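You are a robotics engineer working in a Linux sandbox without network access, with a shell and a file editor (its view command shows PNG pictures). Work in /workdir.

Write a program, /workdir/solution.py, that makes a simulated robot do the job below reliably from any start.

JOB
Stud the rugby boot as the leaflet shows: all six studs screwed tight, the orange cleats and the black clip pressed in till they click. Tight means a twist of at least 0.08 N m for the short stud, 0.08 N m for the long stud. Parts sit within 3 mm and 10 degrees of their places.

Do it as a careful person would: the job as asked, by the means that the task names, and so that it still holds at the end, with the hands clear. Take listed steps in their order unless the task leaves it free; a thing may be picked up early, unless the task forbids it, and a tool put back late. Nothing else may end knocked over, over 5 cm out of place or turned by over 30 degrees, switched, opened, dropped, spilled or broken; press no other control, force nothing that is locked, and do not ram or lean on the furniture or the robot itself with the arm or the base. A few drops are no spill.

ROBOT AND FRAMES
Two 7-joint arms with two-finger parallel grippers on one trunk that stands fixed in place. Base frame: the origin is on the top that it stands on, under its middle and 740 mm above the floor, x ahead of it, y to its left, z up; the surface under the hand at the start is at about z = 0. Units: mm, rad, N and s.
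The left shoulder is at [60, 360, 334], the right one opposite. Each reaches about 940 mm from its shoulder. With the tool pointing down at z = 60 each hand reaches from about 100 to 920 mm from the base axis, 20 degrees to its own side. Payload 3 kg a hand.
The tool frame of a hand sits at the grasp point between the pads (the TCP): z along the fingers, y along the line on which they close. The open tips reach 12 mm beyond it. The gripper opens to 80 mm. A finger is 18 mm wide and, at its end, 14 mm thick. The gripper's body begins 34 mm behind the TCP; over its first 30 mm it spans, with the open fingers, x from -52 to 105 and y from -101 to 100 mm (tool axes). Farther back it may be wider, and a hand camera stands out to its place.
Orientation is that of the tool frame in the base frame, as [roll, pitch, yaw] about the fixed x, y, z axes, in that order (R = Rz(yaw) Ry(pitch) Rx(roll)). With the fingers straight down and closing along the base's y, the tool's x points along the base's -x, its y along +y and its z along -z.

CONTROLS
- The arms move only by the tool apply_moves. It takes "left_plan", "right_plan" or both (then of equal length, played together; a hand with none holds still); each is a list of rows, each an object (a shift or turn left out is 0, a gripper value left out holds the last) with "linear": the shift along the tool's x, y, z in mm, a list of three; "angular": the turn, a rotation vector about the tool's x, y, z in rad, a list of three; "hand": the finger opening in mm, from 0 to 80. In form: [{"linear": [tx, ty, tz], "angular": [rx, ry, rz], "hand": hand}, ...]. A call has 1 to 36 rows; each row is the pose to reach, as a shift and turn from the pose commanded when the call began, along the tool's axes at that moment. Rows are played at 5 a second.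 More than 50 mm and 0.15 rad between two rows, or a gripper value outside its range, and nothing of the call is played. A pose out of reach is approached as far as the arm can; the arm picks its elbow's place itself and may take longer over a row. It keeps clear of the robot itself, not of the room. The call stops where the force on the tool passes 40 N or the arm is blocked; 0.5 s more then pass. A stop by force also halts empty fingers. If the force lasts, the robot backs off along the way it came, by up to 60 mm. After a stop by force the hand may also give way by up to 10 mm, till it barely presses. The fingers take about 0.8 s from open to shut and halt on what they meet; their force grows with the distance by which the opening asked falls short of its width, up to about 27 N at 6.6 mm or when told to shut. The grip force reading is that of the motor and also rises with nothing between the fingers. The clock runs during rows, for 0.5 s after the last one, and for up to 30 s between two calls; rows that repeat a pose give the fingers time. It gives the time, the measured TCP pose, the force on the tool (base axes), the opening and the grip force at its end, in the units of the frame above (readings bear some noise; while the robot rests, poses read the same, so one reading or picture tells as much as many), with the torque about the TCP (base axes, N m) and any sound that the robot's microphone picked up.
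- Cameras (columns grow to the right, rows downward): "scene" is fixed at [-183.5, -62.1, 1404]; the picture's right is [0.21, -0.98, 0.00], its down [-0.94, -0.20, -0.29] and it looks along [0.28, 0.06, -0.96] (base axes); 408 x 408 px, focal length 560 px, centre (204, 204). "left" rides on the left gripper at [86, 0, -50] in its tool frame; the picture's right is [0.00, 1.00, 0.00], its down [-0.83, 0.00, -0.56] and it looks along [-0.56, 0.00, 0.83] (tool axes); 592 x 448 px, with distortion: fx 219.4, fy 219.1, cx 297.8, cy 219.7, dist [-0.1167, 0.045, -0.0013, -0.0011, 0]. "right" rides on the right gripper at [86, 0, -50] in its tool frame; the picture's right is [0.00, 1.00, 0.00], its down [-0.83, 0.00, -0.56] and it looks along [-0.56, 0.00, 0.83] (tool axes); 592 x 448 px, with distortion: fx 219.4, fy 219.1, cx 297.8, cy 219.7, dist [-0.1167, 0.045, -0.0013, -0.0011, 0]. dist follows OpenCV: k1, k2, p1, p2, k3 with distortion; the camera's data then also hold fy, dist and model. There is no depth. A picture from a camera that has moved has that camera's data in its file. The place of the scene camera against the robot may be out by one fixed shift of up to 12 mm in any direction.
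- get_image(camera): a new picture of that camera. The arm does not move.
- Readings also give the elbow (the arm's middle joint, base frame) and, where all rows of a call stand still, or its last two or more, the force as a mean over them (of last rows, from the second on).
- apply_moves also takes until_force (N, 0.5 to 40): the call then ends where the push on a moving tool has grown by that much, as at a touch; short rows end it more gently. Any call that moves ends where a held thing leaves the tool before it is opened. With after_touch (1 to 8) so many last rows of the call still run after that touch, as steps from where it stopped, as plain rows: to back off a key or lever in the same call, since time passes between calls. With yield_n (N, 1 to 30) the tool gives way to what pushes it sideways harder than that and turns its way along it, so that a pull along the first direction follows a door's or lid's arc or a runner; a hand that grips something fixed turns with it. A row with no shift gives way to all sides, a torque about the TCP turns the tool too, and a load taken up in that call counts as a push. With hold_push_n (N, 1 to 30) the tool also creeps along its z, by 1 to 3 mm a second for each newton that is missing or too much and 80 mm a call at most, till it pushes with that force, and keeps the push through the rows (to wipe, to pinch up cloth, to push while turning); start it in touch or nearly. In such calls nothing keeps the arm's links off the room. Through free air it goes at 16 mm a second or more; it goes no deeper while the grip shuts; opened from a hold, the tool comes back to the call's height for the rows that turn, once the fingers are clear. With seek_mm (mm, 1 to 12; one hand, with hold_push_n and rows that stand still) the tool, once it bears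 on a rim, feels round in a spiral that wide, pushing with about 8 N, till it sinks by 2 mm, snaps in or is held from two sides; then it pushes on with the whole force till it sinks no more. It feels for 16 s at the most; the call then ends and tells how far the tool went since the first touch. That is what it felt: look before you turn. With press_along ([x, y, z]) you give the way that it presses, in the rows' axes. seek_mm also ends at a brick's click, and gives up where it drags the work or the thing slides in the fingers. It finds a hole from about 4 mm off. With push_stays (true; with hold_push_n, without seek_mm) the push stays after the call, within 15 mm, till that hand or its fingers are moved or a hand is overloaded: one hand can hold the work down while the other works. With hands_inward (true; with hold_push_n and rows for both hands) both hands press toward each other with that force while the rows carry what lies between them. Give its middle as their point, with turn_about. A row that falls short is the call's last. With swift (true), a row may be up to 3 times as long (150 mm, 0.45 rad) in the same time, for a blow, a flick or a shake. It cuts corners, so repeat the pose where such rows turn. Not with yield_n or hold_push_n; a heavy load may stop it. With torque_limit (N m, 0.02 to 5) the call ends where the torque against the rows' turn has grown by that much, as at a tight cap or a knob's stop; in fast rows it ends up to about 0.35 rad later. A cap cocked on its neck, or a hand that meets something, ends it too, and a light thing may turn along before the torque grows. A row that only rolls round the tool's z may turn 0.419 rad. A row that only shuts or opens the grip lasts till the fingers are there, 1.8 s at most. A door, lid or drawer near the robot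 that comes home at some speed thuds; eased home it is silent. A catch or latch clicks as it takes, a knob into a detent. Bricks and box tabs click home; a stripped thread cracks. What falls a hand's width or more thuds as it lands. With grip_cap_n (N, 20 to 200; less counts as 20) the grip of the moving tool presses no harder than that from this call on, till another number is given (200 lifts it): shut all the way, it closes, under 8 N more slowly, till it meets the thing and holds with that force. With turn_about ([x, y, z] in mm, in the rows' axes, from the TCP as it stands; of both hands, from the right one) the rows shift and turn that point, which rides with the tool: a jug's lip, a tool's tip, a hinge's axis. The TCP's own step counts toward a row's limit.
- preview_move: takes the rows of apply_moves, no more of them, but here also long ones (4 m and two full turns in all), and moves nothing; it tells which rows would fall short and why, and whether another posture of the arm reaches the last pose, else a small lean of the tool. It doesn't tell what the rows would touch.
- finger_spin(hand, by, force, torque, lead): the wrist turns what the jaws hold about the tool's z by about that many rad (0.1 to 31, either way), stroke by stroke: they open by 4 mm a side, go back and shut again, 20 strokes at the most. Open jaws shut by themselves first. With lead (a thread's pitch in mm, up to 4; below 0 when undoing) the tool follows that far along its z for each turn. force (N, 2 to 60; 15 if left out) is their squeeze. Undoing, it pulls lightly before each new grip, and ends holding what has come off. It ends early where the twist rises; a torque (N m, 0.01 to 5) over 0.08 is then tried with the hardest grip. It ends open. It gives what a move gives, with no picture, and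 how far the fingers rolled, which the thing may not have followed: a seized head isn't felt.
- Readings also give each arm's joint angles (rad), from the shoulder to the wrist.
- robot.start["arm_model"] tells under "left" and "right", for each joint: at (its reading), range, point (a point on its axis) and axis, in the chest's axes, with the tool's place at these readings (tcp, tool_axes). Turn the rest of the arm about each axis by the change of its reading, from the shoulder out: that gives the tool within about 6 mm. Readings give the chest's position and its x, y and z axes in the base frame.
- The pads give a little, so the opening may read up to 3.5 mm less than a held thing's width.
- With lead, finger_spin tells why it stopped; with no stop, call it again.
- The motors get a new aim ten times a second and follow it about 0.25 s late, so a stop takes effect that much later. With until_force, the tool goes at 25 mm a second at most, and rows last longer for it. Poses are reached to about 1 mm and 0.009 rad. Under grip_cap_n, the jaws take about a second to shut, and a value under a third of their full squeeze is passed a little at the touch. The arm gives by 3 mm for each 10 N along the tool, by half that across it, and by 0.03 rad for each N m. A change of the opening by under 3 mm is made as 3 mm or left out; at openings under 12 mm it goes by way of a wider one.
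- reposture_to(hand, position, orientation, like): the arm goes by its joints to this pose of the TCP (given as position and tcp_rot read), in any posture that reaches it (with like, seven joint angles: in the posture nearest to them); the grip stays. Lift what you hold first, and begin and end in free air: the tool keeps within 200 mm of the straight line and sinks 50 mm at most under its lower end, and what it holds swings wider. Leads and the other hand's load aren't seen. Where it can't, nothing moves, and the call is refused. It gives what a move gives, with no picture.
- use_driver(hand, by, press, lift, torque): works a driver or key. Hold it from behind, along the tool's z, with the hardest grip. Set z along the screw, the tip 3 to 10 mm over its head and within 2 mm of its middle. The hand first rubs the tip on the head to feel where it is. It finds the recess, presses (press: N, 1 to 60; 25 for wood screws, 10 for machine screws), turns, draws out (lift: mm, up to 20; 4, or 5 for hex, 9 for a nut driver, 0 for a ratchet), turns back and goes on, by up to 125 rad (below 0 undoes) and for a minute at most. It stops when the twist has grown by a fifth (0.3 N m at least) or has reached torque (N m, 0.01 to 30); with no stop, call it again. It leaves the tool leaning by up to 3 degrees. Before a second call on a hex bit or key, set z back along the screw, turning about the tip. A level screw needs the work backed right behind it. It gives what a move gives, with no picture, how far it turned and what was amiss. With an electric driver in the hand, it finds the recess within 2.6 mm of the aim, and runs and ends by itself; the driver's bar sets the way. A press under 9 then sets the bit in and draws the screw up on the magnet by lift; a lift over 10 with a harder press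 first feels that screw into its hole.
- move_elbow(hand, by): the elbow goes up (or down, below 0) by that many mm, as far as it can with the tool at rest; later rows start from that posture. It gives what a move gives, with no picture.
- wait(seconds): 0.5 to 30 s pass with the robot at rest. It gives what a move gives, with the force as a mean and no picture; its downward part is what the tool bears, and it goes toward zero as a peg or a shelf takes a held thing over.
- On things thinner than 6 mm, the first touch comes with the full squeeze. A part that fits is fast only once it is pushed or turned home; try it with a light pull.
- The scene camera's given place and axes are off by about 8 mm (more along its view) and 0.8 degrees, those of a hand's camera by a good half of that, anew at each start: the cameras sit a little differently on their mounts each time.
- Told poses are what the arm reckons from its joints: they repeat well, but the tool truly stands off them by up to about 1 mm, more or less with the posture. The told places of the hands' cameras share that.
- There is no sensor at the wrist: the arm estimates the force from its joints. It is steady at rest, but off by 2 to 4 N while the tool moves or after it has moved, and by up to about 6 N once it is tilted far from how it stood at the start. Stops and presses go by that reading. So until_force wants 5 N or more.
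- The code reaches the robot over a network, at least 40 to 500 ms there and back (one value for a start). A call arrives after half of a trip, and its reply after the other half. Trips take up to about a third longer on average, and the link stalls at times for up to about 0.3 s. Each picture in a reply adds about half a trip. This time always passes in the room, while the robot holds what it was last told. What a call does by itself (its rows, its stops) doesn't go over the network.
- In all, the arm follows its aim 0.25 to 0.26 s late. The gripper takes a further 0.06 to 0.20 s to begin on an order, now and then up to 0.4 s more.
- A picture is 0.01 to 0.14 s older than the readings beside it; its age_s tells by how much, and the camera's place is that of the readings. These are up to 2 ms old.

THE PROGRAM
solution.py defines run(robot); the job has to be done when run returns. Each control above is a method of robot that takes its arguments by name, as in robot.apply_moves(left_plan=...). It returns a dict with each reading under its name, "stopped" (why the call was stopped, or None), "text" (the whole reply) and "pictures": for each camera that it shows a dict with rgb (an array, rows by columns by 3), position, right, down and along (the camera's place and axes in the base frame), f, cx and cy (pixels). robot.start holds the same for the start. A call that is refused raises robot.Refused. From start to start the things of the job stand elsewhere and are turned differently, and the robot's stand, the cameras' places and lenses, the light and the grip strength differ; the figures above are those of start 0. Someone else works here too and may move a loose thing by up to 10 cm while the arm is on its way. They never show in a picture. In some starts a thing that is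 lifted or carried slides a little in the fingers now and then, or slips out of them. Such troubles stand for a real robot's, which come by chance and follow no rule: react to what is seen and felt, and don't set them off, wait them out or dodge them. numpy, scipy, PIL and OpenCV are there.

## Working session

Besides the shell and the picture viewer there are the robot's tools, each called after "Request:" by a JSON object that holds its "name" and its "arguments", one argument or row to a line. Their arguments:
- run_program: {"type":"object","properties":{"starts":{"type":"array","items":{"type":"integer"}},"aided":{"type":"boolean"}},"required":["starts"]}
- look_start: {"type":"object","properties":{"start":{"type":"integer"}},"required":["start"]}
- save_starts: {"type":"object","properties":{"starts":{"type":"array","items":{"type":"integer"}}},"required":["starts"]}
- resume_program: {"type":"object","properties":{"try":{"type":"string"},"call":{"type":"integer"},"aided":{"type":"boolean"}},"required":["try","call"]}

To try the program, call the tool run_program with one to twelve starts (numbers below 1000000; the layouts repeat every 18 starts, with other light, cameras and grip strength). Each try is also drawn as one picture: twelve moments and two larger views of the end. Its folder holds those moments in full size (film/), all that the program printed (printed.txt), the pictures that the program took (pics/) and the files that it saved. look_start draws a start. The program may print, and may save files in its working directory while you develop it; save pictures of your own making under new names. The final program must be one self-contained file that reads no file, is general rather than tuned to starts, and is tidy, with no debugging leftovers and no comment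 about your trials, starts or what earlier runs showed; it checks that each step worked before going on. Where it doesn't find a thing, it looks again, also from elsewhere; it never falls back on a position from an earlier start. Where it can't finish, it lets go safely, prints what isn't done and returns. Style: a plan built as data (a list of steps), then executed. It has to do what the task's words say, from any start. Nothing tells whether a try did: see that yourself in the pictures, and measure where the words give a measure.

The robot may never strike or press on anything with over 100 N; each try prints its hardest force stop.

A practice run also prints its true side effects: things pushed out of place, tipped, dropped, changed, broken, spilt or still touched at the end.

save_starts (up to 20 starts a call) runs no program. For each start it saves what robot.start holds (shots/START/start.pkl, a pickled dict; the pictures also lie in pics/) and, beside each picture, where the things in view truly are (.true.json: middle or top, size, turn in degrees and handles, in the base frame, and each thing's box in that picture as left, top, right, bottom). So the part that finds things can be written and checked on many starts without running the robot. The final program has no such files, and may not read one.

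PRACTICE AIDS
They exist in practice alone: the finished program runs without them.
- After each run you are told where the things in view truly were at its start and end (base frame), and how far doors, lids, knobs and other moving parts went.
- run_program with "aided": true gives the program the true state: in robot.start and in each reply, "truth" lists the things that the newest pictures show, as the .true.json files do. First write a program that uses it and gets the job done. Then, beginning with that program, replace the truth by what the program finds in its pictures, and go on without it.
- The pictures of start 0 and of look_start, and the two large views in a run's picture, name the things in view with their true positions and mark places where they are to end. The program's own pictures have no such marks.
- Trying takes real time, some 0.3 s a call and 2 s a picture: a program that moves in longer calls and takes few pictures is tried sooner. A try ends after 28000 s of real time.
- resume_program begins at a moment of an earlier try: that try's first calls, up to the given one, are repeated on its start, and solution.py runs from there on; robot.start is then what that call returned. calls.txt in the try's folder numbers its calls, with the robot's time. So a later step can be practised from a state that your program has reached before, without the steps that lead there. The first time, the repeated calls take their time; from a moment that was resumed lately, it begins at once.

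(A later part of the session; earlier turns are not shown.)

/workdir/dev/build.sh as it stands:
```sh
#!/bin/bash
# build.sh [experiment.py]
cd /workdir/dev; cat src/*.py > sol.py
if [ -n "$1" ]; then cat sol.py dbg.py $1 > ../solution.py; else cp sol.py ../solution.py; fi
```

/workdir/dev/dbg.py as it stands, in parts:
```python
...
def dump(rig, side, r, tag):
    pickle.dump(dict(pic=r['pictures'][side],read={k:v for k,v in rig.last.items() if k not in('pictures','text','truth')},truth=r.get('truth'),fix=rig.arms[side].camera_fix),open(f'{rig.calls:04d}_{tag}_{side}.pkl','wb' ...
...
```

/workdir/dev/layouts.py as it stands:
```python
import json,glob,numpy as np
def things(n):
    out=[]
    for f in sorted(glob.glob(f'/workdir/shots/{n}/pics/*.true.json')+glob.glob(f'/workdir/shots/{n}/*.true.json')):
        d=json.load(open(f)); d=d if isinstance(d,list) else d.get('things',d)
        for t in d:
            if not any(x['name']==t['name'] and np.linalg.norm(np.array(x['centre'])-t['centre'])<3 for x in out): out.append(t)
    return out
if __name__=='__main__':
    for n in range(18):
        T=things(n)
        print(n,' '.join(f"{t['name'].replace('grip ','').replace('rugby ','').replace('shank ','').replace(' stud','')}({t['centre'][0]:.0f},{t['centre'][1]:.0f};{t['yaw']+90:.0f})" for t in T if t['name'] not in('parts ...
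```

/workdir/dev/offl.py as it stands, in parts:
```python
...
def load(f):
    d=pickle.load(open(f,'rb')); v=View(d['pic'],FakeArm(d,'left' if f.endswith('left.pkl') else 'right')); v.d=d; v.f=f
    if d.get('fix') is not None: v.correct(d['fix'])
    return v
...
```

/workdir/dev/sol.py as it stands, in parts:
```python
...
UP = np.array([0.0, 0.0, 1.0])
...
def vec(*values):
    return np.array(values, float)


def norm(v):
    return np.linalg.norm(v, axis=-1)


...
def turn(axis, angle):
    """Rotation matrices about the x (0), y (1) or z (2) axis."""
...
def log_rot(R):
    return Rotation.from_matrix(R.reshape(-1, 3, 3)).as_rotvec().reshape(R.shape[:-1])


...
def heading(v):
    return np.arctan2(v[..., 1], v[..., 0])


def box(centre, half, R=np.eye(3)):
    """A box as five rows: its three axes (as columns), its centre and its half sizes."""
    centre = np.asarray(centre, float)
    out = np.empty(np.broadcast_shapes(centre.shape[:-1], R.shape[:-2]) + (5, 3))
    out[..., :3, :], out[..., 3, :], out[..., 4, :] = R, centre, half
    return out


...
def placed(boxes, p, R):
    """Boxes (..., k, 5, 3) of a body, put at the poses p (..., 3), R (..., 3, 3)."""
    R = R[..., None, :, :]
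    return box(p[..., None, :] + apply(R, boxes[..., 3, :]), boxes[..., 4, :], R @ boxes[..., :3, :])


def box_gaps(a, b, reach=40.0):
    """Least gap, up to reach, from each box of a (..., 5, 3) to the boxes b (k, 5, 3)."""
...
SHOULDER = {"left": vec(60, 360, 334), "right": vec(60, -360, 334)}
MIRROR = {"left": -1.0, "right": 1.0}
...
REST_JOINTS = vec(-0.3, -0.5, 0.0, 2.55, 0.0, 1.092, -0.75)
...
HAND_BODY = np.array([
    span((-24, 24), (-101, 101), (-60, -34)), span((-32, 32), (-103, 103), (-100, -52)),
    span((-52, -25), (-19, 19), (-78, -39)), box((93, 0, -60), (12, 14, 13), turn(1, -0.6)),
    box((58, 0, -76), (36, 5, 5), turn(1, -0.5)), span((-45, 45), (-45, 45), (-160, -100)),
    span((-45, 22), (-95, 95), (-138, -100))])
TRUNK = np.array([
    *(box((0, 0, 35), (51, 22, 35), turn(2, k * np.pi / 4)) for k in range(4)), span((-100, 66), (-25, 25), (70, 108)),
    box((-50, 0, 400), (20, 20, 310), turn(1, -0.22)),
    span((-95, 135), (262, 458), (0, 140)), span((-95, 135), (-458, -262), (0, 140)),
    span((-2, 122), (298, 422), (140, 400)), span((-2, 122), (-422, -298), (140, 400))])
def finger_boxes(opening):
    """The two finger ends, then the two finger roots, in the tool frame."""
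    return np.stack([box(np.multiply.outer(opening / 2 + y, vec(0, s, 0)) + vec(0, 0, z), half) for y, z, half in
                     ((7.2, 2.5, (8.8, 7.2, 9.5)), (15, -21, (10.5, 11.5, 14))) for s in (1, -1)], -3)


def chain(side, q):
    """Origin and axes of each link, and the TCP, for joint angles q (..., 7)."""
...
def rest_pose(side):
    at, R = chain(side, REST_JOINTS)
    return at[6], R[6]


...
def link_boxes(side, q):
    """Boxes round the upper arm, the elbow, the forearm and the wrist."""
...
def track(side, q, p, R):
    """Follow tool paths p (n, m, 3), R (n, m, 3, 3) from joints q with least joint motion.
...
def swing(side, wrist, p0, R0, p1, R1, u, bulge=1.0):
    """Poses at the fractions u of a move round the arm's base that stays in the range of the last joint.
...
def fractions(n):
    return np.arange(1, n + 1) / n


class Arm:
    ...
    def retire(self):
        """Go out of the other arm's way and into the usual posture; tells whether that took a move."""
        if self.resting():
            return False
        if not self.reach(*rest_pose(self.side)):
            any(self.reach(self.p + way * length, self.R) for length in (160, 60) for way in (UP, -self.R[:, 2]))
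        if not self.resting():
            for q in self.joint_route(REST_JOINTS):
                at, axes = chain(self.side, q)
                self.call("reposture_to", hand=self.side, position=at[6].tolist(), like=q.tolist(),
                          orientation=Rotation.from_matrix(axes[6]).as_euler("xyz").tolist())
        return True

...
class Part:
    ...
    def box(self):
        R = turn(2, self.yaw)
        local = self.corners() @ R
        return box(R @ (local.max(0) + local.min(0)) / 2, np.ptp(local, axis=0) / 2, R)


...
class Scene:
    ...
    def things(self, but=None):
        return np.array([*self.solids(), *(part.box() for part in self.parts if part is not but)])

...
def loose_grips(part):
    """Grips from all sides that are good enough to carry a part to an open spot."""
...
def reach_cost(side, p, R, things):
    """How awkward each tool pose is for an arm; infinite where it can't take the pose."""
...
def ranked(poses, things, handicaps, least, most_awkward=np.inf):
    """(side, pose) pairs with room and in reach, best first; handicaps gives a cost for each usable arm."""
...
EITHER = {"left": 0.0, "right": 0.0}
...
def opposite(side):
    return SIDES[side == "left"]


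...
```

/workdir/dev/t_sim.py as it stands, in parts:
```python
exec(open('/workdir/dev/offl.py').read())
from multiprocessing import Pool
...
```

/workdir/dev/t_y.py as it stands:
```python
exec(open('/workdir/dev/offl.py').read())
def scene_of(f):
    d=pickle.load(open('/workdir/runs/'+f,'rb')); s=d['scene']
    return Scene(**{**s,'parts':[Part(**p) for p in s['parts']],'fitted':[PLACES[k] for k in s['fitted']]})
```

Request:
{"name": "run_program", "arguments": {
  "starts": [0,1,2,3]
}}

```text
start 0: the program ran to its end; ended at 31 s after 266 calls; force stops 0; side effects: none; picture: runs/036_start0/film.png
truly, at the start (base frame, mm): long stud middle [292.0, 281.0, 8.0], turned -76.0 degrees; long stud middle [199.0, 110.0, 8.0], turned -16.0 degrees; short stud middle [185.0, -90.0, 8.0], turned -137.0 degrees; short stud middle [157.0, 136.0, 8.0], turned 166.0 degrees; short stud middle [387.0, 39.0, 8.0], turned -41.0 degrees; short stud middle [378.0, 0.0, 8.0], turned -38.0 degrees; grip cleat middle [120.0, 50.0, 6.0], turned 172.0 degrees; grip cleat middle [352.0, -148.0, 6.0], turned 80.0 degrees; grip cleat middle [328.0, 102.0, 6.0], turned -109.0 degrees; grip cleat middle [343.0, -101.0, 6.0], turned 94.0 degrees; shank clip middle [50.0, -191.0, 8.0], turned 151.0 degrees; leaflet middle [521.0, -29.0, 133.0], turned -91.0 degrees; rugby boot middle [256.0, -50.0, 79.0], turned -90.0 degrees; parts bin middle [501.0, 395.0, 63.0], turned -87.0 degrees; cleat holder middle [266.0, -290.0, 8.0], turned -90.0 degrees
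truly, at the end (base frame, mm): long stud middle [292.0, 281.0, 8.0], turned -76.0 degrees; long stud middle [199.0, 110.0, 8.0], turned -16.0 degrees; short stud middle [185.0, -90.0, 8.0], turned -137.0 degrees; short stud middle [157.0, 136.0, 8.0], turned 166.0 degrees; short stud middle [387.0, 39.0, 8.0], turned -41.0 degrees; short stud middle [378.0, 0.0, 8.0], turned -38.0 degrees; grip cleat middle [120.0, 50.0, 6.0], turned 172.0 degrees; grip cleat middle [352.0, -148.0, 6.0], turned 80.0 degrees; grip cleat middle [328.0, 102.0, 6.0], turned -109.0 degrees; grip cleat middle [343.0, -101.0, 6.0], turned 94.0 degrees; shank clip middle [50.0, -191.0, 8.0], turned 151.0 degrees; parts bin middle [501.0, 395.0, 63.0], turned -87.0 degrees; clipboard middle [501.0, -495.0, 9.0], turned -176.0 degrees; cleat holder middle [266.0, -290.0, 8.0], turned -90.0 degrees
260 31.0

start 1: the program ran to its end; ended at 120 s after 265 calls; force stops 0; side effects: none; picture: runs/036_start1/film.png
truly, at the start (base frame, mm): long stud middle [364.0, 65.0, 8.0], turned -170.0 degrees; long stud middle [419.0, 65.0, 8.0], turned 122.0 degrees; short stud middle [239.0, 213.0, 8.0], turned 53.0 degrees; short stud middle [311.0, 235.0, 8.0], turned -146.0 degrees; short stud middle [181.0, 102.0, 8.0], turned 59.0 degrees; short stud middle [437.0, -188.0, 8.0], turned 73.0 degrees; grip cleat middle [139.0, -170.0, 6.0], turned -45.0 degrees; grip cleat middle [210.0, -184.0, 6.0], turned 53.0 degrees; grip cleat middle [383.0, -201.0, 6.0], turned 147.0 degrees; shank clip middle [411.0, -40.0, 8.0], turned -97.0 degrees; leaflet middle [567.0, -104.0, 133.0], turned -90.0 degrees; parts bin middle [551.0, 345.0, 63.0], turned -87.0 degrees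; stud holder middle [305.0, 147.0, 8.0], turned -97.0 degrees; clipboard middle [551.0, -545.0, 9.0], turned -176.0 degrees; cleat holder middle [316.0, -340.0, 8.0], turned -90.0 degrees
truly, at the end (base frame, mm): long stud middle [364.0, 65.0, 8.0], turned -170.0 degrees; long stud middle [419.0, 65.0, 8.0], turned 122.0 degrees; short stud middle [239.0, 213.0, 8.0], turned 53.0 degrees; short stud middle [311.0, 235.0, 8.0], turned -146.0 degrees; short stud middle [181.0, 102.0, 8.0], turned 59.0 degrees; short stud middle [437.0, -188.0, 8.0], turned 73.0 degrees; grip cleat middle [139.0, -170.0, 6.0], turned -45.0 degrees; grip cleat middle [210.0, -184.0, 6.0], turned 53.0 degrees; grip cleat middle [383.0, -201.0, 6.0], turned 147.0 degrees; grip cleat middle [195.0, -441.0, 6.0], turned 157.0 degrees; shank clip middle [411.0, -40.0, 8.0], turned -97.0 degrees; parts bin middle [551.0, 345.0, 63.0], turned -87.0 degrees; clipboard middle [551.0, -545.0, 9.0], turned -176.0 degrees; cleat holder middle [316.0, -340.0, 8.0], turned -90.0 degrees; calculator middle [551.0, 745.0, 10.0], turned -102.0 degrees
260 119.4

start 2: the program ran to its end; ended at 32 s after 265 calls; force stops 0; side effects: none; picture: runs/036_start2/film.png
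truly, at the start (base frame, mm): long stud middle [237.0, 224.0, 8.0], turned -15.0 degrees; long stud middle [443.0, -47.0, 8.0], turned 145.0 degrees; short stud middle [330.0, 101.0, 8.0], turned 135.0 degrees; short stud middle [264.0, 8.0, 8.0], turned -19.0 degrees; short stud middle [498.0, 129.0, 8.0], turned -99.0 degrees; short stud middle [457.0, 132.0, 8.0], turned 140.0 degrees; grip cleat middle [475.0, -94.0, 6.0], turned -83.0 degrees; grip cleat middle [284.0, -55.0, 6.0], turned 40.0 degrees; grip cleat middle [190.0, -147.0, 6.0], turned 159.0 degrees; grip cleat middle [240.0, 68.0, 6.0], turned -98.0 degrees; shank clip middle [464.0, 55.0, 8.0], turned -173.0 degrees; leaflet middle [623.0, -50.0, 133.0], turned -90.0 degrees; stud holder middle [366.0, 185.0, 8.0], turned -90.0 degrees; rugby boot middle [356.0, -50.0, 79.0], turned -90.0 degrees; parts bin middle [601.0, 395.0, 63.0], turned -87.0 degrees
truly, at the end (base frame, mm): long stud middle [237.0, 224.0, 8.0], turned -15.0 degrees; long stud middle [443.0, -47.0, 8.0], turned 145.0 degrees; short stud middle [330.0, 101.0, 8.0], turned 135.0 degrees; short stud middle [264.0, 8.0, 8.0], turned -19.0 degrees; short stud middle [498.0, 129.0, 8.0], turned -99.0 degrees; short stud middle [457.0, 132.0, 8.0], turned 140.0 degrees; grip cleat middle [475.0, -94.0, 6.0], turned -83.0 degrees; grip cleat middle [284.0, -55.0, 6.0], turned 40.0 degrees; grip cleat middle [190.0, -147.0, 6.0], turned 159.0 degrees; grip cleat middle [240.0, 68.0, 6.0], turned -98.0 degrees; shank clip middle [464.0, 55.0, 8.0], turned -173.0 degrees; parts bin middle [601.0, 395.0, 63.0], turned -87.0 degrees; clipboard middle [601.0, -495.0, 9.0], turned -176.0 degrees; cleat holder middle [366.0,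 -290.0, 8.0], turned -90.0 degrees; stud holder middle [366.0, 185.0, 8.0], turned -90.0 degrees
260 31.9

start 3: the program ran to its end; ended at 72 s after 265 calls; force stops 0; side effects: none; picture: runs/036_start3/film.png
truly, at the start (base frame, mm): long stud middle [426.0, 345.0, 8.0], turned 61.0 degrees; long stud middle [263.0, 373.0, 8.0], turned 133.0 degrees; short stud middle [475.0, 56.0, 8.0], turned -81.0 degrees; short stud middle [250.0, 184.0, 8.0], turned -133.0 degrees; short stud middle [268.0, 23.0, 8.0], turned -178.0 degrees; short stud middle [493.0, 188.0, 8.0], turned -83.0 degrees; grip cleat middle [212.0, 60.0, 6.0], turned 152.0 degrees; grip cleat middle [229.0, -62.0, 6.0], turned -152.0 degrees; grip cleat middle [410.0, -297.0, 6.0], turned 153.0 degrees; grip cleat middle [485.0, -127.0, 6.0], turned 171.0 degrees; shank clip middle [472.0, 1.0, 8.0], turned -158.0 degrees; leaflet middle [623.0, 50.0, 133.0], turned -90.0 degrees; clipboard middle [601.0, -395.0, 9.0], turned -176.0 degrees; rugby boot middle [356.0, 50.0, 79.0], turned -90.0 degrees; parts bin middle [601.0, 495.0, 63.0], turned -87.0 degrees; cleat holder middle [366.0, -190.0, 8.0], turned -90.0 degrees
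truly, at the end (base frame, mm): long stud middle [426.0, 345.0, 8.0], turned 61.0 degrees; long stud middle [263.0, 373.0, 8.0], turned 133.0 degrees; short stud middle [475.0, 56.0, 8.0], turned -81.0 degrees; short stud middle [250.0, 184.0, 8.0], turned -133.0 degrees; short stud middle [268.0, 23.0, 8.0], turned -178.0 degrees; short stud middle [493.0, 188.0, 8.0], turned -83.0 degrees; grip cleat middle [212.0, 60.0, 6.0], turned 152.0 degrees; grip cleat middle [229.0, -62.0, 6.0], turned -152.0 degrees; grip cleat middle [410.0, -297.0, 6.0], turned 153.0 degrees; grip cleat middle [485.0, -127.0, 6.0], turned 171.0 degrees; shank clip middle [472.0, 1.0, 8.0], turned -158.0 degrees; parts bin middle [601.0, 495.0, 63.0], turned -87.0 degrees; clipboard middle [601.0, -395.0, 9.0], turned -176.0 degrees; stud holder middle [319.0, 293.0, 8.0], turned -113.0 degrees; cleat holder middle [366.0, -190.0, 8.0], turned -90.0 degrees
260 71.5
```

```bash
cd /workdir/dev; cat > t_pv.py <<'P'
exec(open('/workdir/dev/offl.py').read())
import re,collections
D=sum((pickle.load(open(f,'rb')) for f in sorted(glob.glob('/workdir/runs/036_*/pv.pkl'))),[])
C=collections.Counter(); rows=[]
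for d in D:
    m=re.search(r'\(row (\d+): ([^;]*); short by ([\d.]+) mm and ([\d.]+)',d['text'])
    d['k']=int(m[1])-1 if m else None; d['why']=m[2] if m else 'ok'; d['short']=float(m[3]) if m else 0
    C[re.sub(r'[\d.]+','#',d['why']),(d['k'] or 99)<11]+=1
    q,room=track(d['side'],d['q0'],d['ps'][None],d['Rs'][None]); d['q']=q[0]
pickle.dump(D,open('/tmp/pvD.pkl','wb'))
print(C); print(D[0]['text'],D[1]['text'],D[2]['text'],sep='\n')
for why in ('other arm','body'):
    S=[d for d in D if why in d['why'] and d['k']>10]
    print(why,len(S))
    for d in S[:28]:
        k=d['k']; side=d['side']; T=TRUNK[[7,9] if side=='left' else [6,8]] if why=='other arm' else TRUNK[:6]
        hb=placed(np.vstack([finger_boxes(80.),HAND_BODY]),d['ps'][k],d['Rs'][k]); lb=link_boxes(side,d['q'][k])
        print(side[0],d['ps'][k].round(),'pi %.2f hd %4.0f sh %2.0f'%(np.arcsin(d['Rs'][k][2,0]),np.degrees(heading(d['Rs'][k][:,0])),d['short']),box_gaps(hb,T,200)[[0,1,4,5,6,7,9,10]].round(),box_gaps(lb,T,200)[2:].round(),d['q'][k][3].round(2))
P
python3 t_pv.py
```

```text
Counter({("the arm would meet the robot's body", False): 583, ('the arm would meet the other arm', False): 271, ('ok', False): 154, ('joint #, # at its end (# is at the shoulder)', False): 16, ("the arm would meet the robot's body", True): 9, ('joint # at its end (# is at the shoulder)', False): 6, ('the arm is stretched', False): 1})
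every row is in reach
right hand would fall short: row 36 (row 36: the arm would meet the robot's body; short by 13.0 mm and 0.0 rad; no clear posture reaches the last pose from here; it does with the tool turned by [-0.262, 0.052, -0.035] rad about the base axes)
every row is in reach
other arm 271
l [ 180. -165.   56.] pi 0.59 hd   84 sh 14 [ 90.  90.  48.  19.  17. 133.  -8.  -8.] [129.  22.  28. -15.] 1.73
r [189. 218. 200.] pi -0.18 hd  153 sh  7 [ 73.  80.  61.  46. 103.  13.  23.  49.] [200.  54.  32.   3.] 1.99
r [137. 288. 120.] pi -0.17 hd  -37 sh 12 [ -1.  18.  -0.  -5. -27.  70. -10. -10.] [158.  37.  34. -13.] 1.88
l [ 170. -186.  200.] pi 0.06 hd  -79 sh 10 [ 57.  89.  72.  65. 103.  54.  66.  79.] [200. 126. 117.  66.] 2.23
l [ 207. -156.  200.] pi 0.47 hd   23 sh 11 [114. 148.  85.  60.  76. 176.  57.  31.] [200. 107. 136.  47.] 2.14
l [ 201. -174.  200.] pi 0.55 hd   89 sh  7 [106.  98.  73.  45.  59. 153.  33.  14.] [200.  39.  39.  26.] 1.69
l [ 147. -191.  200.] pi -0.11 hd  120 sh 14 [ 86.  53.  40.  34.  57. 171.  56.  31.] [200. 141. 150.  78.] 2.25
r [179. 164. 200.] pi 0.32 hd  -56 sh  5 [125. 110.  95.  81.  69. 197.  49.  56.] [200.  92. 103.  31.] 2.03
l [ 161. -153.  200.] pi -0.11 hd  -58 sh 10 [ 78. 128.  65.  53. 125.  95.  67.  62.] [200. 124. 113.  68.] 2.21
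r [157. 289. 200.] pi -0.26 hd    7 sh 10 [ 53.  17.   9.   6.  -6. 120.  12.   6.] [200.  35.  22.  24.] 1.7
l [ 184. -195.   56.] pi 0.25 hd   19 sh 15 [ 57. 102.  30.  13.  27. 127.   3.   2.] [179.  99. 121.  30.] 2.06
l [ 135. -214.  120.] pi -0.26 hd  133 sh  6 [ 73.   2.   4.   1.  31. 102.  40.   6.] [200.  97. 160.  46.] 2.17
r [179. 250. 200.] pi -0.19 hd  -92 sh 13 [ 36.  84.  28.  24.  39. 133.  22.  20.] [200. 102. 107.  35.] 2.07
r [218. 252. 200.] pi 0.29 hd  -40 sh  6 [ 75. 112.  62.  43.  30. 159.  13.  20.] [200.  41.  41. -11.] 1.71
r [149. 245. 120.] pi 0.69 hd  119 sh  4 [42. 24. 32. 50. 65. 12. 88. 98.] [200. 104.  44. 106.] 2.14
l [ 191. -188.   56.] pi 0.60 hd  119 sh 10 [125.  37. -16. -18.  66.  94.  40.   0.] [147.  76.   4.  57.] 1.6
r [181. 182. 200.] pi -0.55 hd   71 sh  7 [109.  76.  34.   8.  92.  72.  48.  -0.] [200.  47.  30.  36.] 1.67
r [171. 199. 200.] pi 0.21 hd  -25 sh 13 [100.  61.  50.  34.  54. 148.  26.  13.] [200.  94. 108.  35.] 2.06
r [185. 138.  56.] pi 0.50 hd  -48 sh  3 [142. 114.  76.  50.  49. 165.  25.  25.] [179.  76. 116.   4.] 2.03
l [ 132. -256.  120.] pi -0.25 hd   75 sh 10 [32.  6. 16. 26.  3. 93. 25. 25.] [191.  88.  75.  24.] 2.13
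l [  50. -111.  120.] pi 0.33 hd  129 sh  6 [168. 109.  60.  53.  88. 184.  78.  59.] [200. 142. 145.  71.] 2.31
r [163. 175. 200.] pi -0.24 hd   47 sh  9 [120.  53.  26.  13. 104. 100.  69.  19.] [200.  88.  82.  46.] 2.05
l [ 169. -276.  200.] pi 0.73 hd  149 sh 15 [70.  7. -0.  4. 76. 29. 53. 42.] [162.  85.  31.  90.] 1.21
l [145. -68. 120.] pi 0.87 hd   49 sh 14 [149. 200.  91.  55. 111. 200.  70.  45.] [196.  69. 128.  19.] 2.1
l [ 194. -250.  200.] pi 0.02 hd   -6 sh  4 [ 48.  59.  37.  28.  37. 145.  20.  15.] [200.  56.  52.  22.] 1.92
r [117. 267. 200.] pi -0.34 hd  -51 sh 16 [ 47.  19.  10.   8.  -9. 111.  12.  12.] [200.  80.  66.  15.] 2.09
l [ 168. -200.  200.] pi 0.18 hd  153 sh 12 [110.  48.   7.   5.  89. 116.  63.  13.] [200.  87.  83.  41.] 2.03
r [226. 167. 200.] pi 0.79 hd  -86 sh 13 [105. 134.  78.  44.  71. 147.  48.   8.] [185.  38.   1.  36.] 1.44
body 583
r [50. 73. 56.] pi 0.17 hd   35 sh 13 [  9.  40. -19.  -6.  -3.  79. -12. -12.] [ 61.  -8. -14. -16.] 2.58
l [ 174. -186.  120.] pi 0.79 hd    1 sh 10 [200. 109.  63.  61. 120. 200.  97.  70.] [76. 62. -1. 71.] 2.1
r [177. 225. 120.] pi -0.22 hd -124 sh  8 [200. 200. 200. 193. 200. 109. 180. 200.] [144. 140.  76. 154.] 2.14
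l [ 72. -35.  16.] pi -0.36 hd   -1 sh  5 [ 37.   9.   0.  -6. -10.  96.  16.  16.] [ 90.  -1. -37.   6.] 2.62
r [147.  33.  56.] pi -0.05 hd  111 sh  9 [118.  27. -19.  -2.  71.  76.  48.  23.] [  5.   2. -60.   3.] 2.62
r [200. 232.  56.] pi -0.15 hd   25 sh  4 [200. 200. 189. 184. 171. 200. 200. 178.] [152. 156.  99. 131.] 1.9
r [136.  18.  16.] pi -0.12 hd  171 sh  3 [ 67.  54.  32.  19.  83. -22.   7.  29.] [93. 49. 24. 38.] 2.69
r [158. 186.  16.] pi -0.02 hd -155 sh  7 [172. 143. 127. 118. 175.  75. 105. 128.] [130.  81.  42.  79.] 2.13
l [ 93. -13.  16.] pi 0.88 hd -117 sh 10 [-13.  73. -13.  -2.  44.   8.  27.  42.] [141.  50.  95.  64.] 2.7
l [147. -50.  16.] pi 0.56 hd   57 sh  8 [121.  41. -10. -22.  62.  82.  36.   5.] [99. 61. -9. 66.] 2.26
r [181. 222.  16.] pi -0.05 hd   14 sh 10 [153. 200. 138. 130. 146. 200. 143. 120.] [126. 105.  69.  85.] 1.98
l [ 181. -248.   16.] pi -0.03 hd    2 sh  6 [200. 200. 126. 124. 200. 200. 157. 115.] [112. 116.  55. 102.] 1.9
r [155. 173.  56.] pi 0.63 hd -133 sh 11 [165. 155. 170. 174. 200. 117. 192. 200.] [189. 191. 146. 167.] 1.75
l [115. -34.  16.] pi 0.25 hd   35 sh  5 [ 75.  24. -18. -46.  16.  80.  -1. -32.] [105.  26.  -2.  16.] 2.52
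l [ 197. -256.   56.] pi -0.42 hd  102 sh 12 [200. 200. 190. 178. 200. 126. 161. 188.] [127. 154. 200. 135.] 1.55
l [50. 60. 16.] pi 0.48 hd -180 sh  8 [ 49. -14. -10. -20.  36.  21.  11.  11.] [ 97.  30. -38.  34.] 2.83
r [ 72. -52.  56.] pi -0.19 hd  -82 sh 11 [-4. 44. 10.  6. -7. 93. 13. 13.] [74. 50. -1. 36.] 2.98
l [125. -80.  16.] pi 0.29 hd -102 sh  7 [ 36. 110. -12. -25.  51.  93.  25.  -9.] [ 86. -41.  38. -28.] 2.44
l [ 208. -205.   16.] pi 0.48 hd   57 sh  7 [200. 164. 120. 120. 200. 200. 173. 146.] [144. 153.  92. 137.] 1.7
l [  93. -138.   56.] pi 0.48 hd   10 sh 11 [138.  51.  10.  13.  78. 102.  68.  32.] [ 48.  30. -41.  38.] 2.23
r [ 50.  95. 120.] pi 0.06 hd -133 sh  9 [ 61.  30.  49.  45.  77. -12.  43.  65.] [ 77.  17. -53.  21.] 2.51
l [ 204. -212.   16.] pi -0.29 hd  -64 sh  4 [200. 200. 200. 200. 185. 200. 200. 200.] [159. 165. 104. 133.] 1.77
r [175. 193.  56.] pi -0.42 hd  180 sh 10 [200. 114.  67.  65. 149. 128.  98.  74.] [ -9.  17. -50.  43.] 2.17
l [ 157. -153.   16.] pi 0.70 hd   97 sh  7 [134. 103. 121. 127. 162.  93. 148. 165.] [149. 155.  94. 150.] 1.64
r [188. 248.  56.] pi 0.16 hd  173 sh 11 [200. 182. 135. 130. 200. 200. 200. 142.] [159. 162. 107. 122.] 1.91
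r [176. 158.  16.] pi 0.68 hd  -33 sh 10 [117. 200.  71.  69. 153. 158. 127.  79.] [ 98. 113.  43. 118.] 1.9
r [ 93.   5. 200.] pi 0.31 hd  -87 sh  8 [ 20.  78. -17. -15.  64.  82.  53.   4.] [ 46.  35. -36.  41.] 2.58
r [186. 214.  16.] pi -0.25 hd   90 sh  9 [200. 153. 149. 146. 145. 200. 145. 145.] [152. 142.  95. 114.] 1.81
```

```bash
cd /workdir/dev; cat > t_pv2.py <<'P'
exec(open('/workdir/dev/offl.py').read())
D=pickle.load(open('/tmp/pvD.pkl','rb'))
def pts(d):
    at,R=chain(d['side'],d['q']); P={}
    for t in (0,30,60,100,140,180,207,250): P[f'z{t}']=d['ps']-d['Rs'][:,:,2]*t
    for t in (50,80):
        for y in (50,-50): P[f'z{t}y{y}']=d['ps']-d['Rs'][:,:,2]*t+d['Rs'][:,:,1]*y
    P['cam']=d['ps']+d['Rs']@vec(86,0,-55)
    for t in (0,70,140,220): P[f'w{t}']=at[4]-R[4][:,:,2]*t
    for t in (0,70,140): P[f'ws{t}']=at[4]-R[4][:,:,2]*t+R[4][:,:,1]*85*MIRROR[d['side']]
    P['elb']=at[3]
    m=vec(1,1 if d['side']=='left' else -1,1)
    return {k:v*m for k,v in P.items()}
O={f'b{z}':vec(60,-360,z) for z in (0,50,100,150,200,270,334)}
O.update({f's{y}':vec(60,-360,334)+vec(0.29,0.96,0)*y for y in (50,90)})
O.update({f'u{t}':vec(60,-360,334)+vec(-0.46,0.14,0.88)*t for t in (100,200,300)})
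O.update({f't{z}':vec(0,0,z) for z in (0,50,100)}); O.update({f'm{z}':vec(-50-(z-400)*0.22,0,z) for z in (150,250,350,450,600)})
O.update({f'B{z}':vec(0,-360,z) for z in (0,70)})
names=None; OK=[]; BAD=[]; why=[]
for d in D:
    if not('meet' in d['why'] or d['why']=='ok') or (d['k'] or 99)<11: continue
    P=pts(d); names=list(P); X=np.stack(list(P.values()),1); k=d['k'] or 36
    dist=norm(X[:,:,None]-np.array(list(O.values())))
    OK.append(dist[10:k].min(0))
    if d['k']: BAD.append(dist[k]); why.append(d['why'][-4:])
OK,BAD,why=np.array(OK),np.array(BAD),np.array(why); on=list(O)
r=np.quantile(OK,0.004,axis=0); left=np.ones(len(BAD),bool)
for it in range(16):
    ex=(BAD<r+6)&left[:,None,None]; i,j=np.unravel_index(ex.sum(0).argmax(),r.shape)
    print(names[i],on[j],r[i,j].round(),ex[:,i,j].sum(),(why[ex[:,i,j]]=='body').sum()); left&=~ex[:,i,j]
print(left.sum(),len(left),(why[left]=='body').sum())
P
python3 t_pv2.py
```

```text
z30 B70 197.0 62 44
z250 s90 84.0 59 6
z80y50 b50 152.0 46 45
cam b50 130.0 40 39
z50y-50 b100 141.0 39 27
z180 u200 255.0 36 1
z80y50 b150 147.0 31 27
z60 t100 87.0 28 28
z140 b0 208.0 28 27
z80y50 t0 120.0 21 21
z50y-50 t0 99.0 18 18
z50y50 t100 78.0 17 17
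cam t50 60.0 16 16
ws0 u300 276.0 16 0
z140 t0 160.0 15 15
z50y50 u200 324.0 13 2
369 854 250
```

```bash
cd /workdir/dev; cat > t_pv3.py <<'P'
exec(open('/workdir/dev/offl.py').read())
D=pickle.load(open('/tmp/pvD.pkl','rb'))
OK=[];BAD=[];why=[];info=[]
for d in D:
    if not('meet' in d['why'] or d['why']=='ok') or (d['k'] or 99)<11: continue
    side=d['side']; o=opposite(side); k=d['k'] or 36
    T=np.array([*TRUNK[[7,9] if side=='left' else [6,8]],link_boxes(o,REST_JOINTS)[0],*TRUNK[3:6]])
    B=np.concatenate([placed(np.vstack([finger_boxes(80.)[:2],HAND_BODY]),d['ps'],d['Rs']),link_boxes(side,d['q'])[:,2:]],1)
    G=np.stack([box_gaps(B,T[j:j+1],150) for j in range(len(T))],-1)
    OK.append(G[10:k].min(0))
    if d['k']: BAD.append(G[k]); why.append(d['why'][-4:]); info.append(d)
OK,BAD,why=np.array(OK),np.array(BAD),np.array(why)
pickle.dump((OK,BAD,why),open('/tmp/pvG.pkl','wb'))
names='f1 f2 rail body black cam bracket flange l7 fore1 fore2 foreside l6'.split(); on='base column upper trunk shelf mast'.split()
print('least gaps passed (1%)'); r=np.quantile(OK,0.01,axis=0)
for i,n in enumerate(names): print(n.ljust(9),r[i].round())
left=np.ones(len(BAD),bool)
for it in range(14):
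    ex=(BAD<r+10)&left[:,None,None]; i,j=np.unravel_index(ex.sum(0).argmax(),r.shape)
    print(names[i],on[j],r[i,j].round(),ex[:,i,j].sum(),(why[ex[:,i,j]]=='body').sum()); left&=~ex[:,i,j]
print(left.sum(),len(left),(why[left]=='body').sum())
for w in ('body',' arm'):
    b=BAD[why==w]; g=b.min(1); j=g.argmin(1)
    for jj in range(6):
        if (j==jj).any(): print(w,on[jj],(j==jj).sum(),np.quantile(g[j==jj,jj],[.1,.5,.75,.9,.97]).round())
P
python3 t_pv3.py
```

```text
least gaps passed (1%)
f1        [  7.  32. 150.   7.   0.  13.]
f2        [ -3.  27. 150.  10.   2.   2.]
rail      [-18.  -2. 126. -12. -23. -20.]
body      [-22.  -7.  95.  -6. -35. -22.]
black     [ -6.  11. 141.   1. -21.  -5.]
cam       [-13.  -1. 120.   0. -14. -20.]
bracket   [  4.  14. 135.  13.  -6.  -4.]
flange    [-13.   9.  81.  24. -13. -13.]
l7        [-30.  -3.  80.  13. -20. -27.]
fore1     [150. 110. 144. 150. 150. -31.]
fore2     [ 49.  20.  69.  78.  41. -29.]
foreside  [ 39. -12.  27.  60.  19. -62.]
l6        [-12. -23.  40.  36.   2. -37.]
f1 upper 150.0 854 583
f1 base 7.0 0 0
f1 base 7.0 0 0
f1 base 7.0 0 0
f1 base 7.0 0 0
f1 base 7.0 0 0
f1 base 7.0 0 0
f1 base 7.0 0 0
f1 base 7.0 0 0
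f1 base 7.0 0 0
f1 base 7.0 0 0
f1 base 7.0 0 0
f1 base 7.0 0 0
f1 base 7.0 0 0
0 854 0
body base 280 [-32. -19. -10.  -2.   4.]
body column 34 [-38. -17.  -1.   5.   7.]
body trunk 13 [-18. -14. -11.  -5.  16.]
body shelf 88 [-42. -31. -23.  -9.  -4.]
body mast 168 [-60. -40. -32. -25. -15.]
 arm base 45 [-27.   1.   8.  16.  22.]
 arm column 174 [-23.   1.  17.  31.  38.]
 arm upper 4 [-1.  7. 17. 21. 22.]
 arm mast 48 [-46.   0.  23.  35.  42.]
```

```bash
cd /workdir/dev; cat > t_pv4.py <<'P'
exec(open('/workdir/dev/offl.py').read())
D=pickle.load(open('/tmp/pvD.pkl','rb'))
OK=[];BAD=[];sd=[]
for d in D:
    if not('meet' in d['why'] or d['why']=='ok') or (d['k'] or 99)<11: continue
    side=d['side']; k=d['k'] or 36
    B=np.concatenate([placed(np.vstack([finger_boxes(80.)[:2],HAND_BODY]),d['ps'],d['Rs']),link_boxes(side,d['q'])[:,2:]],1)
    if side=='right': B=B*vec(1,-1,1); B[...,4,1]*=-1; B[...,:3,:]=np.concatenate([placed(np.vstack([finger_boxes(80.)[:2],HAND_BODY]),d['ps'],d['Rs']),link_boxes(side,d['q'])[:,2:]],1)[...,:3,:]*vec(1,-1,1)[:,None]
    if d['ps'][k-1,1]*(1 if side=='right' else -1)>40: OK.append(B[k-1])
    if d['k'] and 'other' in d['why'] and d['ps'][k,1]*(1 if side=='right' else -1)>40: BAD.append(B[k]); sd.append(side)
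OK,BAD=np.array(OK),np.array(BAD); print(len(OK),len(BAD))
def model(x):
    R=turn(2,-0.3)
    return np.array([box(vec(60,-360,270),(x[0],x[0],130)),box(vec(60,-360,x[1])+R@vec(0,x[2],0),(x[3],x[4],x[5]),R),box(vec(60,-360,x[6]),(x[7],x[7],30))])
def gaps(x): T=model(x); return box_gaps(OK,T,80).min(1),box_gaps(BAD,T,80).min(1)
def loss(x):
    a,b=gaps(x); return (np.maximum(-a,0).sum()+np.maximum(b,0).sum())/len(b)
x=vec(62,334,0,60,130,60,170,62); print(loss(x))
r=minimize(loss,x,method='Powell',options=dict(maxfev=500,xtol=0.3,ftol=1e-2)); print(r.x,r.fun)
for x in (vec(62,334,0,10,10,10,170,62),x,r.x):
    a,b=gaps(x); print('ok',np.quantile(a,[.01,.03,.1,.25,.5]).round(),'bad',np.quantile(b,[.25,.5,.75,.9,.97]).round())
T=model(r.x); G=box_gaps(BAD,T,80); print(np.bincount(G.argmin(1)))
P
time python3 t_pv4.py
```

```text
739 270
35.565494913836275
[ 43.29 431.21 -19.16   8.13 130.76 142.2   26.47  62.  ] 7.989783548461243
ok [-26. -17.  -7.   9.  23.] bad [-6.  9. 27. 41. 53.]
ok [-51. -45. -36. -23.  -8.] bad [-41. -32. -21. -11.  -6.]
ok [-27. -15.  -5.   7.  18.] bad [-10.  -2.   6.  14.  22.]
[  0   0   2  37   1  18   0   4  27   0   2  75 104]
real	0m5.979s
user	0m6.094s
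sys	0m0.060s
```

```bash
cd /workdir/dev; ./build.sh; cat > t_54.py <<'P'
exec(open('/workdir/dev/t_y.py').read())
S=scene_of('035_start54/state_0942.state'); print(S.boot,S.jig,[(p.kind,p.xy) for p in S.parts])
part=[p for p in S.parts if p.kind=='short stud'][0]; things=S.things(part)
for room in (4,1,-6):
    slimmed = box(things[:, 3], things[:, 4] + min(room, 0) * vec(1, 1, 0), things[:, :3]); seen=[]; n=0
    for side,g in ranked(loose_grips(part),slimmed,EITHER,max(room,1)):
        n+=1
        if any(s==side and norm(log_rot(g.R.T@r.R))<0.25 for s,r in seen): continue
        seen.append((side,g)); q,_=track(side,REST_JOINTS,*swing(side,REST_JOINTS[6],*rest_pose(side),g.p[None],g.R[None],fractions(6))); q=q[0,-1]
        col=TRUNK[[9] if side=='left' else [8]]
        print(room,n,side,g.p.round(),'pi %.2f hd %4.0f op %.0f cost %.1f reach %.1f q4 %.2f'%(np.arcsin(g.R[2,0]),np.degrees(heading(g.R[:,0])),g.opening,g.cost,reach_cost(side,g.p[None],g.R[None],things)[0],q[3]),'crowd',box_gaps(np.vstack([placed(HAND_BODY,g.p,g.R),link_boxes(side,q)]),col,99).min().round(),'mast',box_gaps(link_boxes(side,q),TRUNK[:6],99).min().round())
        if len(seen)>11: break
    print(n)
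P
python3 t_54.py
```

```text
[255.06 -49.86 123.04  -0.02   0.01  -6.61] [256.46 -50.08 123.08  -0.     0.04  -0.21] [('short stud', array([185.05, -90.54])), ('cleat', array([ 352.32, -148.91])), ('cleat', array([ 342.82, -101.85])), ('cleat', array([327.13, 101.62])), ('cleat', array([121.78,  49.84])), ('clip', array([  48.4 , -192.68]))]
4 1 left [ 171. -105.   18.] pi -0.46 hd  156 op 63 cost 15.3 reach 7.2 q4 2.46 crowd 99.0 mast 16.0
4 2 right [176. -90.  18.] pi -0.50 hd  171 op 33 cost 13.0 reach 12.6 q4 2.89 crowd 99.0 mast 13.0
4 13 right [ 171. -105.   18.] pi -0.46 hd  156 op 63 cost 15.3 reach 12.6 q4 2.90 crowd 99.0 mast 14.0
16
1 1 left [ 171. -105.   18.] pi -0.46 hd  156 op 63 cost 15.3 reach 7.2 q4 2.46 crowd 99.0 mast 16.0
1 4 right [176. -90.  18.] pi -0.50 hd  171 op 33 cost 13.0 reach 12.6 q4 2.89 crowd 99.0 mast 13.0
1 17 right [ 171. -105.   18.] pi -0.46 hd  156 op 63 cost 15.3 reach 12.6 q4 2.90 crowd 99.0 mast 14.0
1 26 right [168. -81.  18.] pi 0.77 hd   36 op 67 cost 22.5 reach 6.3 q4 2.87 crowd 99.0 mast 48.0
33
-6 1 left [ 172. -105.   17.] pi -0.42 hd  156 op 63 cost 11.4 reach 6.8 q4 2.44 crowd 99.0 mast 19.0
-6 6 left [171. -78.  18.] pi 0.77 hd   36 op 67 cost 12.1 reach inf q4 2.12 crowd 47.0 mast -4.0
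-6 15 right [171. -78.  18.] pi 0.77 hd   36 op 67 cost 12.1 reach 6.0 q4 2.87 crowd 99.0 mast 62.0
-6 21 right [180. -90.  18.] pi -0.50 hd  171 op 33 cost 9.0 reach 12.8 q4 2.89 crowd 99.0 mast 10.0
-6 34 right [ 175. -107.   18.] pi -0.46 hd  156 op 63 cost 11.0 reach 13.0 q4 2.89 crowd 99.0 mast 9.0
-6 47 left [ 174. -108.   17.] pi -0.28 hd  171 op 64 cost 18.4 reach 6.9 q4 2.42 crowd 93.0 mast 45.0
-6 131 right [ 178. -109.   18.] pi 0.84 hd    6 op 65 cost 23.0 reach 9.2 q4 2.87 crowd 99.0 mast 24.0
-6 135 right [174. -74.  18.] pi -0.50 hd -166 op 66 cost 16.2 reach inf q4 2.93 crowd 99.0 mast -3.0
-6 142 right [178. -72.  17.] pi -0.28 hd  179 op 64 cost 19.2 reach 11.0 q4 2.94 crowd 99.0 mast 42.0
155
```

```bash
cd /workdir/dev; cat > t_pv5.py <<'P'
exec(open('/workdir/dev/offl.py').read())
D=pickle.load(open('/tmp/pvD.pkl','rb'))
for d in D:
    if 'other' not in d['why'] or d['k']<11: continue
    side=d['side']; k=d['k']; m=vec(1,1 if side=='left' else -1,1)
    B=np.concatenate([placed(np.vstack([finger_boxes(80.)[:2],HAND_BODY]),d['ps'][k],d['Rs'][k]),link_boxes(side,d['q'][k])[2:]],0)
    g=box_gaps(B,TRUNK[[7,9] if side=='left' else [6,8]],150).min()
    if g>42:
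        at,R=chain(side,d['q'][k])
        print(side[0],'tcp',(d['ps'][k]*m).round(),'l7',((d['ps'][k]-207*d['Rs'][k][:,2])*m).round(),'wrist',(at[4]*m).round(),'elbow',(at[3]*m).round(),'g',g.round(),'mast',box_gaps(B,TRUNK[5:6],150).min().round(),d['short'])
P
python3 t_pv5.py | head -60
```

```text
l tcp [ 170. -186.  200.] l7 [ 168. -174.  407.] wrist [151. -88. 401.] elbow [ 88. 225. 630.] g 54.0 mast 41.0 10.0
l tcp [ 161. -153.  200.] l7 [ 173. -173.  406.] wrist [154. -88. 415.] elbow [ 91. 233. 633.] g 53.0 mast 46.0 10.0
l tcp [  50. -111.  120.] l7 [  92. -163.  316.] wrist [ 91. -78. 339.] elbow [124. 202. 612.] g 53.0 mast -11.0 6.0
l tcp [ 184. -235.  200.] l7 [ 293. -223.  376.] wrist [ 253. -147.  395.] elbow [184. 191. 584.] g 42.0 mast 150.0 5.0
l tcp [ 166. -146.  120.] l7 [ 122. -178.  320.] wrist [146. -95. 338.] elbow [144. 195. 603.] g 46.0 mast 41.0 10.0
l tcp [  93. -126.  200.] l7 [ 106. -136.  406.] wrist [ 95. -49. 411.] elbow [ 72. 265. 646.] g 66.0 mast -11.0 8.0
r tcp [ 130. -171.  200.] l7 [ 115. -198.  405.] wrist [ 122. -111.  417.] elbow [118. 222. 625.] g 46.0 mast 32.0 8.0
l tcp [127. -97. 200.] l7 [ 103. -186.  385.] wrist [ 109. -107.  424.] elbow [111. 228. 628.] g 46.0 mast 21.0 9.0
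r tcp [ 175. -213.  200.] l7 [ 173. -187.  405.] wrist [ 144. -105.  395.] elbow [ 61. 205. 621.] g 44.0 mast 23.0 10.0
l tcp [  82. -128.  200.] l7 [ 120. -137.  403.] wrist [ 98. -52. 411.] elbow [ 72. 262. 645.] g 58.0 mast -4.0 4.0
r tcp [ 125. -146.  200.] l7 [ 123. -144.  407.] wrist [114. -57. 406.] elbow [ 78. 255. 643.] g 59.0 mast 7.0 6.0
l tcp [168. -97. 120.] l7 [ 129. -182.  305.] wrist [ 142. -104.  343.] elbow [140. 191. 602.] g 47.0 mast 38.0 13.0
r tcp [ 154. -175.  200.] l7 [ 155. -178.  407.] wrist [140. -91. 409.] elbow [ 86. 227. 631.] g 47.0 mast 34.0 9.0
r tcp [125. -85. 200.] l7 [  72. -175.  379.] wrist [ 86. -99. 421.] elbow [106. 233. 631.] g 47.0 mast 2.0 11.0
l tcp [ 160. -152.  120.] l7 [ 131. -191.  321.] wrist [ 148. -106.  340.] elbow [145. 189. 599.] g 49.0 mast 43.0 6.0
l tcp [  72. -150.  200.] l7 [  99. -137.  405.] wrist [ 82. -51. 402.] elbow [ 74. 258. 644.] g 45.0 mast -22.0 7.0
l tcp [104. -57. 120.] l7 [  74. -153.  301.] wrist [ 92. -78. 344.] elbow [125. 205. 614.] g 65.0 mast -17.0 8.0
l tcp [136. -67. 120.] l7 [ 101. -169.  297.] wrist [117. -95. 342.] elbow [140. 196. 605.] g 49.0 mast 12.0 14.0
l tcp [ 147. -210.  200.] l7 [ 250. -165.  374.] wrist [195. -98. 389.] elbow [146. 219. 616.] g 44.0 mast 131.0 6.0
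r tcp [147. -30. 120.] l7 [  90. -158.  272.] wrist [107. -95. 331.] elbow [138. 189. 601.] g 53.0 mast 2.0 4.0
l tcp [177. -65. 120.] l7 [ 106. -164.  287.] wrist [126. -95. 337.] elbow [146. 194. 602.] g 48.0 mast 24.0 6.0
r tcp [ 158. -191.  200.] l7 [ 149. -160.  405.] wrist [134. -75. 391.] elbow [ 76. 230. 633.] g 51.0 mast 23.0 9.0
r tcp [ 104. -115.  200.] l7 [  96. -183.  395.] wrist [ 101. -100.  424.] elbow [102. 233. 632.] g 59.0 mast 10.0 7.0
```

```bash
cd /workdir/dev; cat > t_pv6.py <<'P'
exec(open('/workdir/dev/offl.py').read())
D=pickle.load(open('/tmp/pvD.pkl','rb'))
OK=[];BAD=[]
for d in D:
    if not('meet' in d['why'] or d['why']=='ok') or (d['k'] or 99)<11: continue
    side=d['side']; k=d['k'] or 36; o=SHOULDER[opposite(side)]
    B=np.concatenate([placed(np.vstack([finger_boxes(80.)[:2],HAND_BODY]),d['ps'],d['Rs']),link_boxes(side,d['q'])[:,2:]],1)
    g=box_gaps(B,TRUNK,150); g=g.min(1)
    f=np.c_[g,np.stack([norm(d['ps']-t*d['Rs'][:,:,2]-o-dz*UP) for t,dz in ((207,0),(170,0),(207,40),(140,0))],1)]
    OK.append(f[10:k])
    if d['k']: BAD.append(np.r_[f[k],'other' in d['why']])
OK,BAD=np.vstack(OK),np.array(BAD)
for j in range(1,5):
  for r in (200,215,230,245,260,280):
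    for m in (8,20):
        print(j,r,m,'missed',((BAD[:,0]>m)&(BAD[:,j]>r)).sum(),'lost',((OK[:,0]>8)&((OK[:,0]<=m)|(OK[:,j]<=r))).sum(),end=' | ')
    print()
print((BAD[:,0]>8).sum(),(OK[:,0]>8).sum())
P
python3 t_pv6.py
```

```text
1 200 8 missed 42 lost 185 | 1 200 20 missed 28 lost 1879 | 
1 215 8 missed 29 lost 415 | 1 215 20 missed 22 lost 2031 | 
1 230 8 missed 18 lost 767 | 1 230 20 missed 13 lost 2262 | 
1 245 8 missed 13 lost 1221 | 1 245 20 missed 8 lost 2599 | 
1 260 8 missed 12 lost 1818 | 1 260 20 missed 7 lost 3068 | 
1 280 8 missed 2 lost 2768 | 1 280 20 missed 1 lost 3817 | 
2 200 8 missed 51 lost 144 | 2 200 20 missed 35 lost 1856 | 
2 215 8 missed 31 lost 322 | 2 215 20 missed 23 lost 1973 | 
2 230 8 missed 16 lost 593 | 2 230 20 missed 10 lost 2162 | 
2 245 8 missed 11 lost 955 | 2 245 20 missed 5 lost 2423 | 
2 260 8 missed 5 lost 1443 | 2 260 20 missed 1 lost 2788 | 
2 280 8 missed 1 lost 2289 | 2 280 20 missed 1 lost 3449 | 
3 200 8 missed 45 lost 173 | 3 200 20 missed 31 lost 1883 | 
3 215 8 missed 26 lost 371 | 3 215 20 missed 20 lost 2028 | 
3 230 8 missed 15 lost 631 | 3 230 20 missed 9 lost 2212 | 
3 245 8 missed 13 lost 996 | 3 245 20 missed 7 lost 2473 | 
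3 260 8 missed 12 lost 1485 | 3 260 20 missed 7 lost 2845 | 
3 280 8 missed 4 lost 2285 | 3 280 20 missed 1 lost 3484 | 
4 200 8 missed 66 lost 113 | 4 200 20 missed 42 lost 1838 | 
4 215 8 missed 38 lost 257 | 4 215 20 missed 26 lost 1935 | 
4 230 8 missed 21 lost 498 | 4 230 20 missed 11 lost 2105 | 
4 245 8 missed 9 lost 803 | 4 245 20 missed 3 lost 2332 | 
4 260 8 missed 4 lost 1187 | 4 260 20 missed 1 lost 2626 | 
4 280 8 missed 1 lost 1870 | 4 280 20 missed 1 lost 3154 | 
102 15492
```

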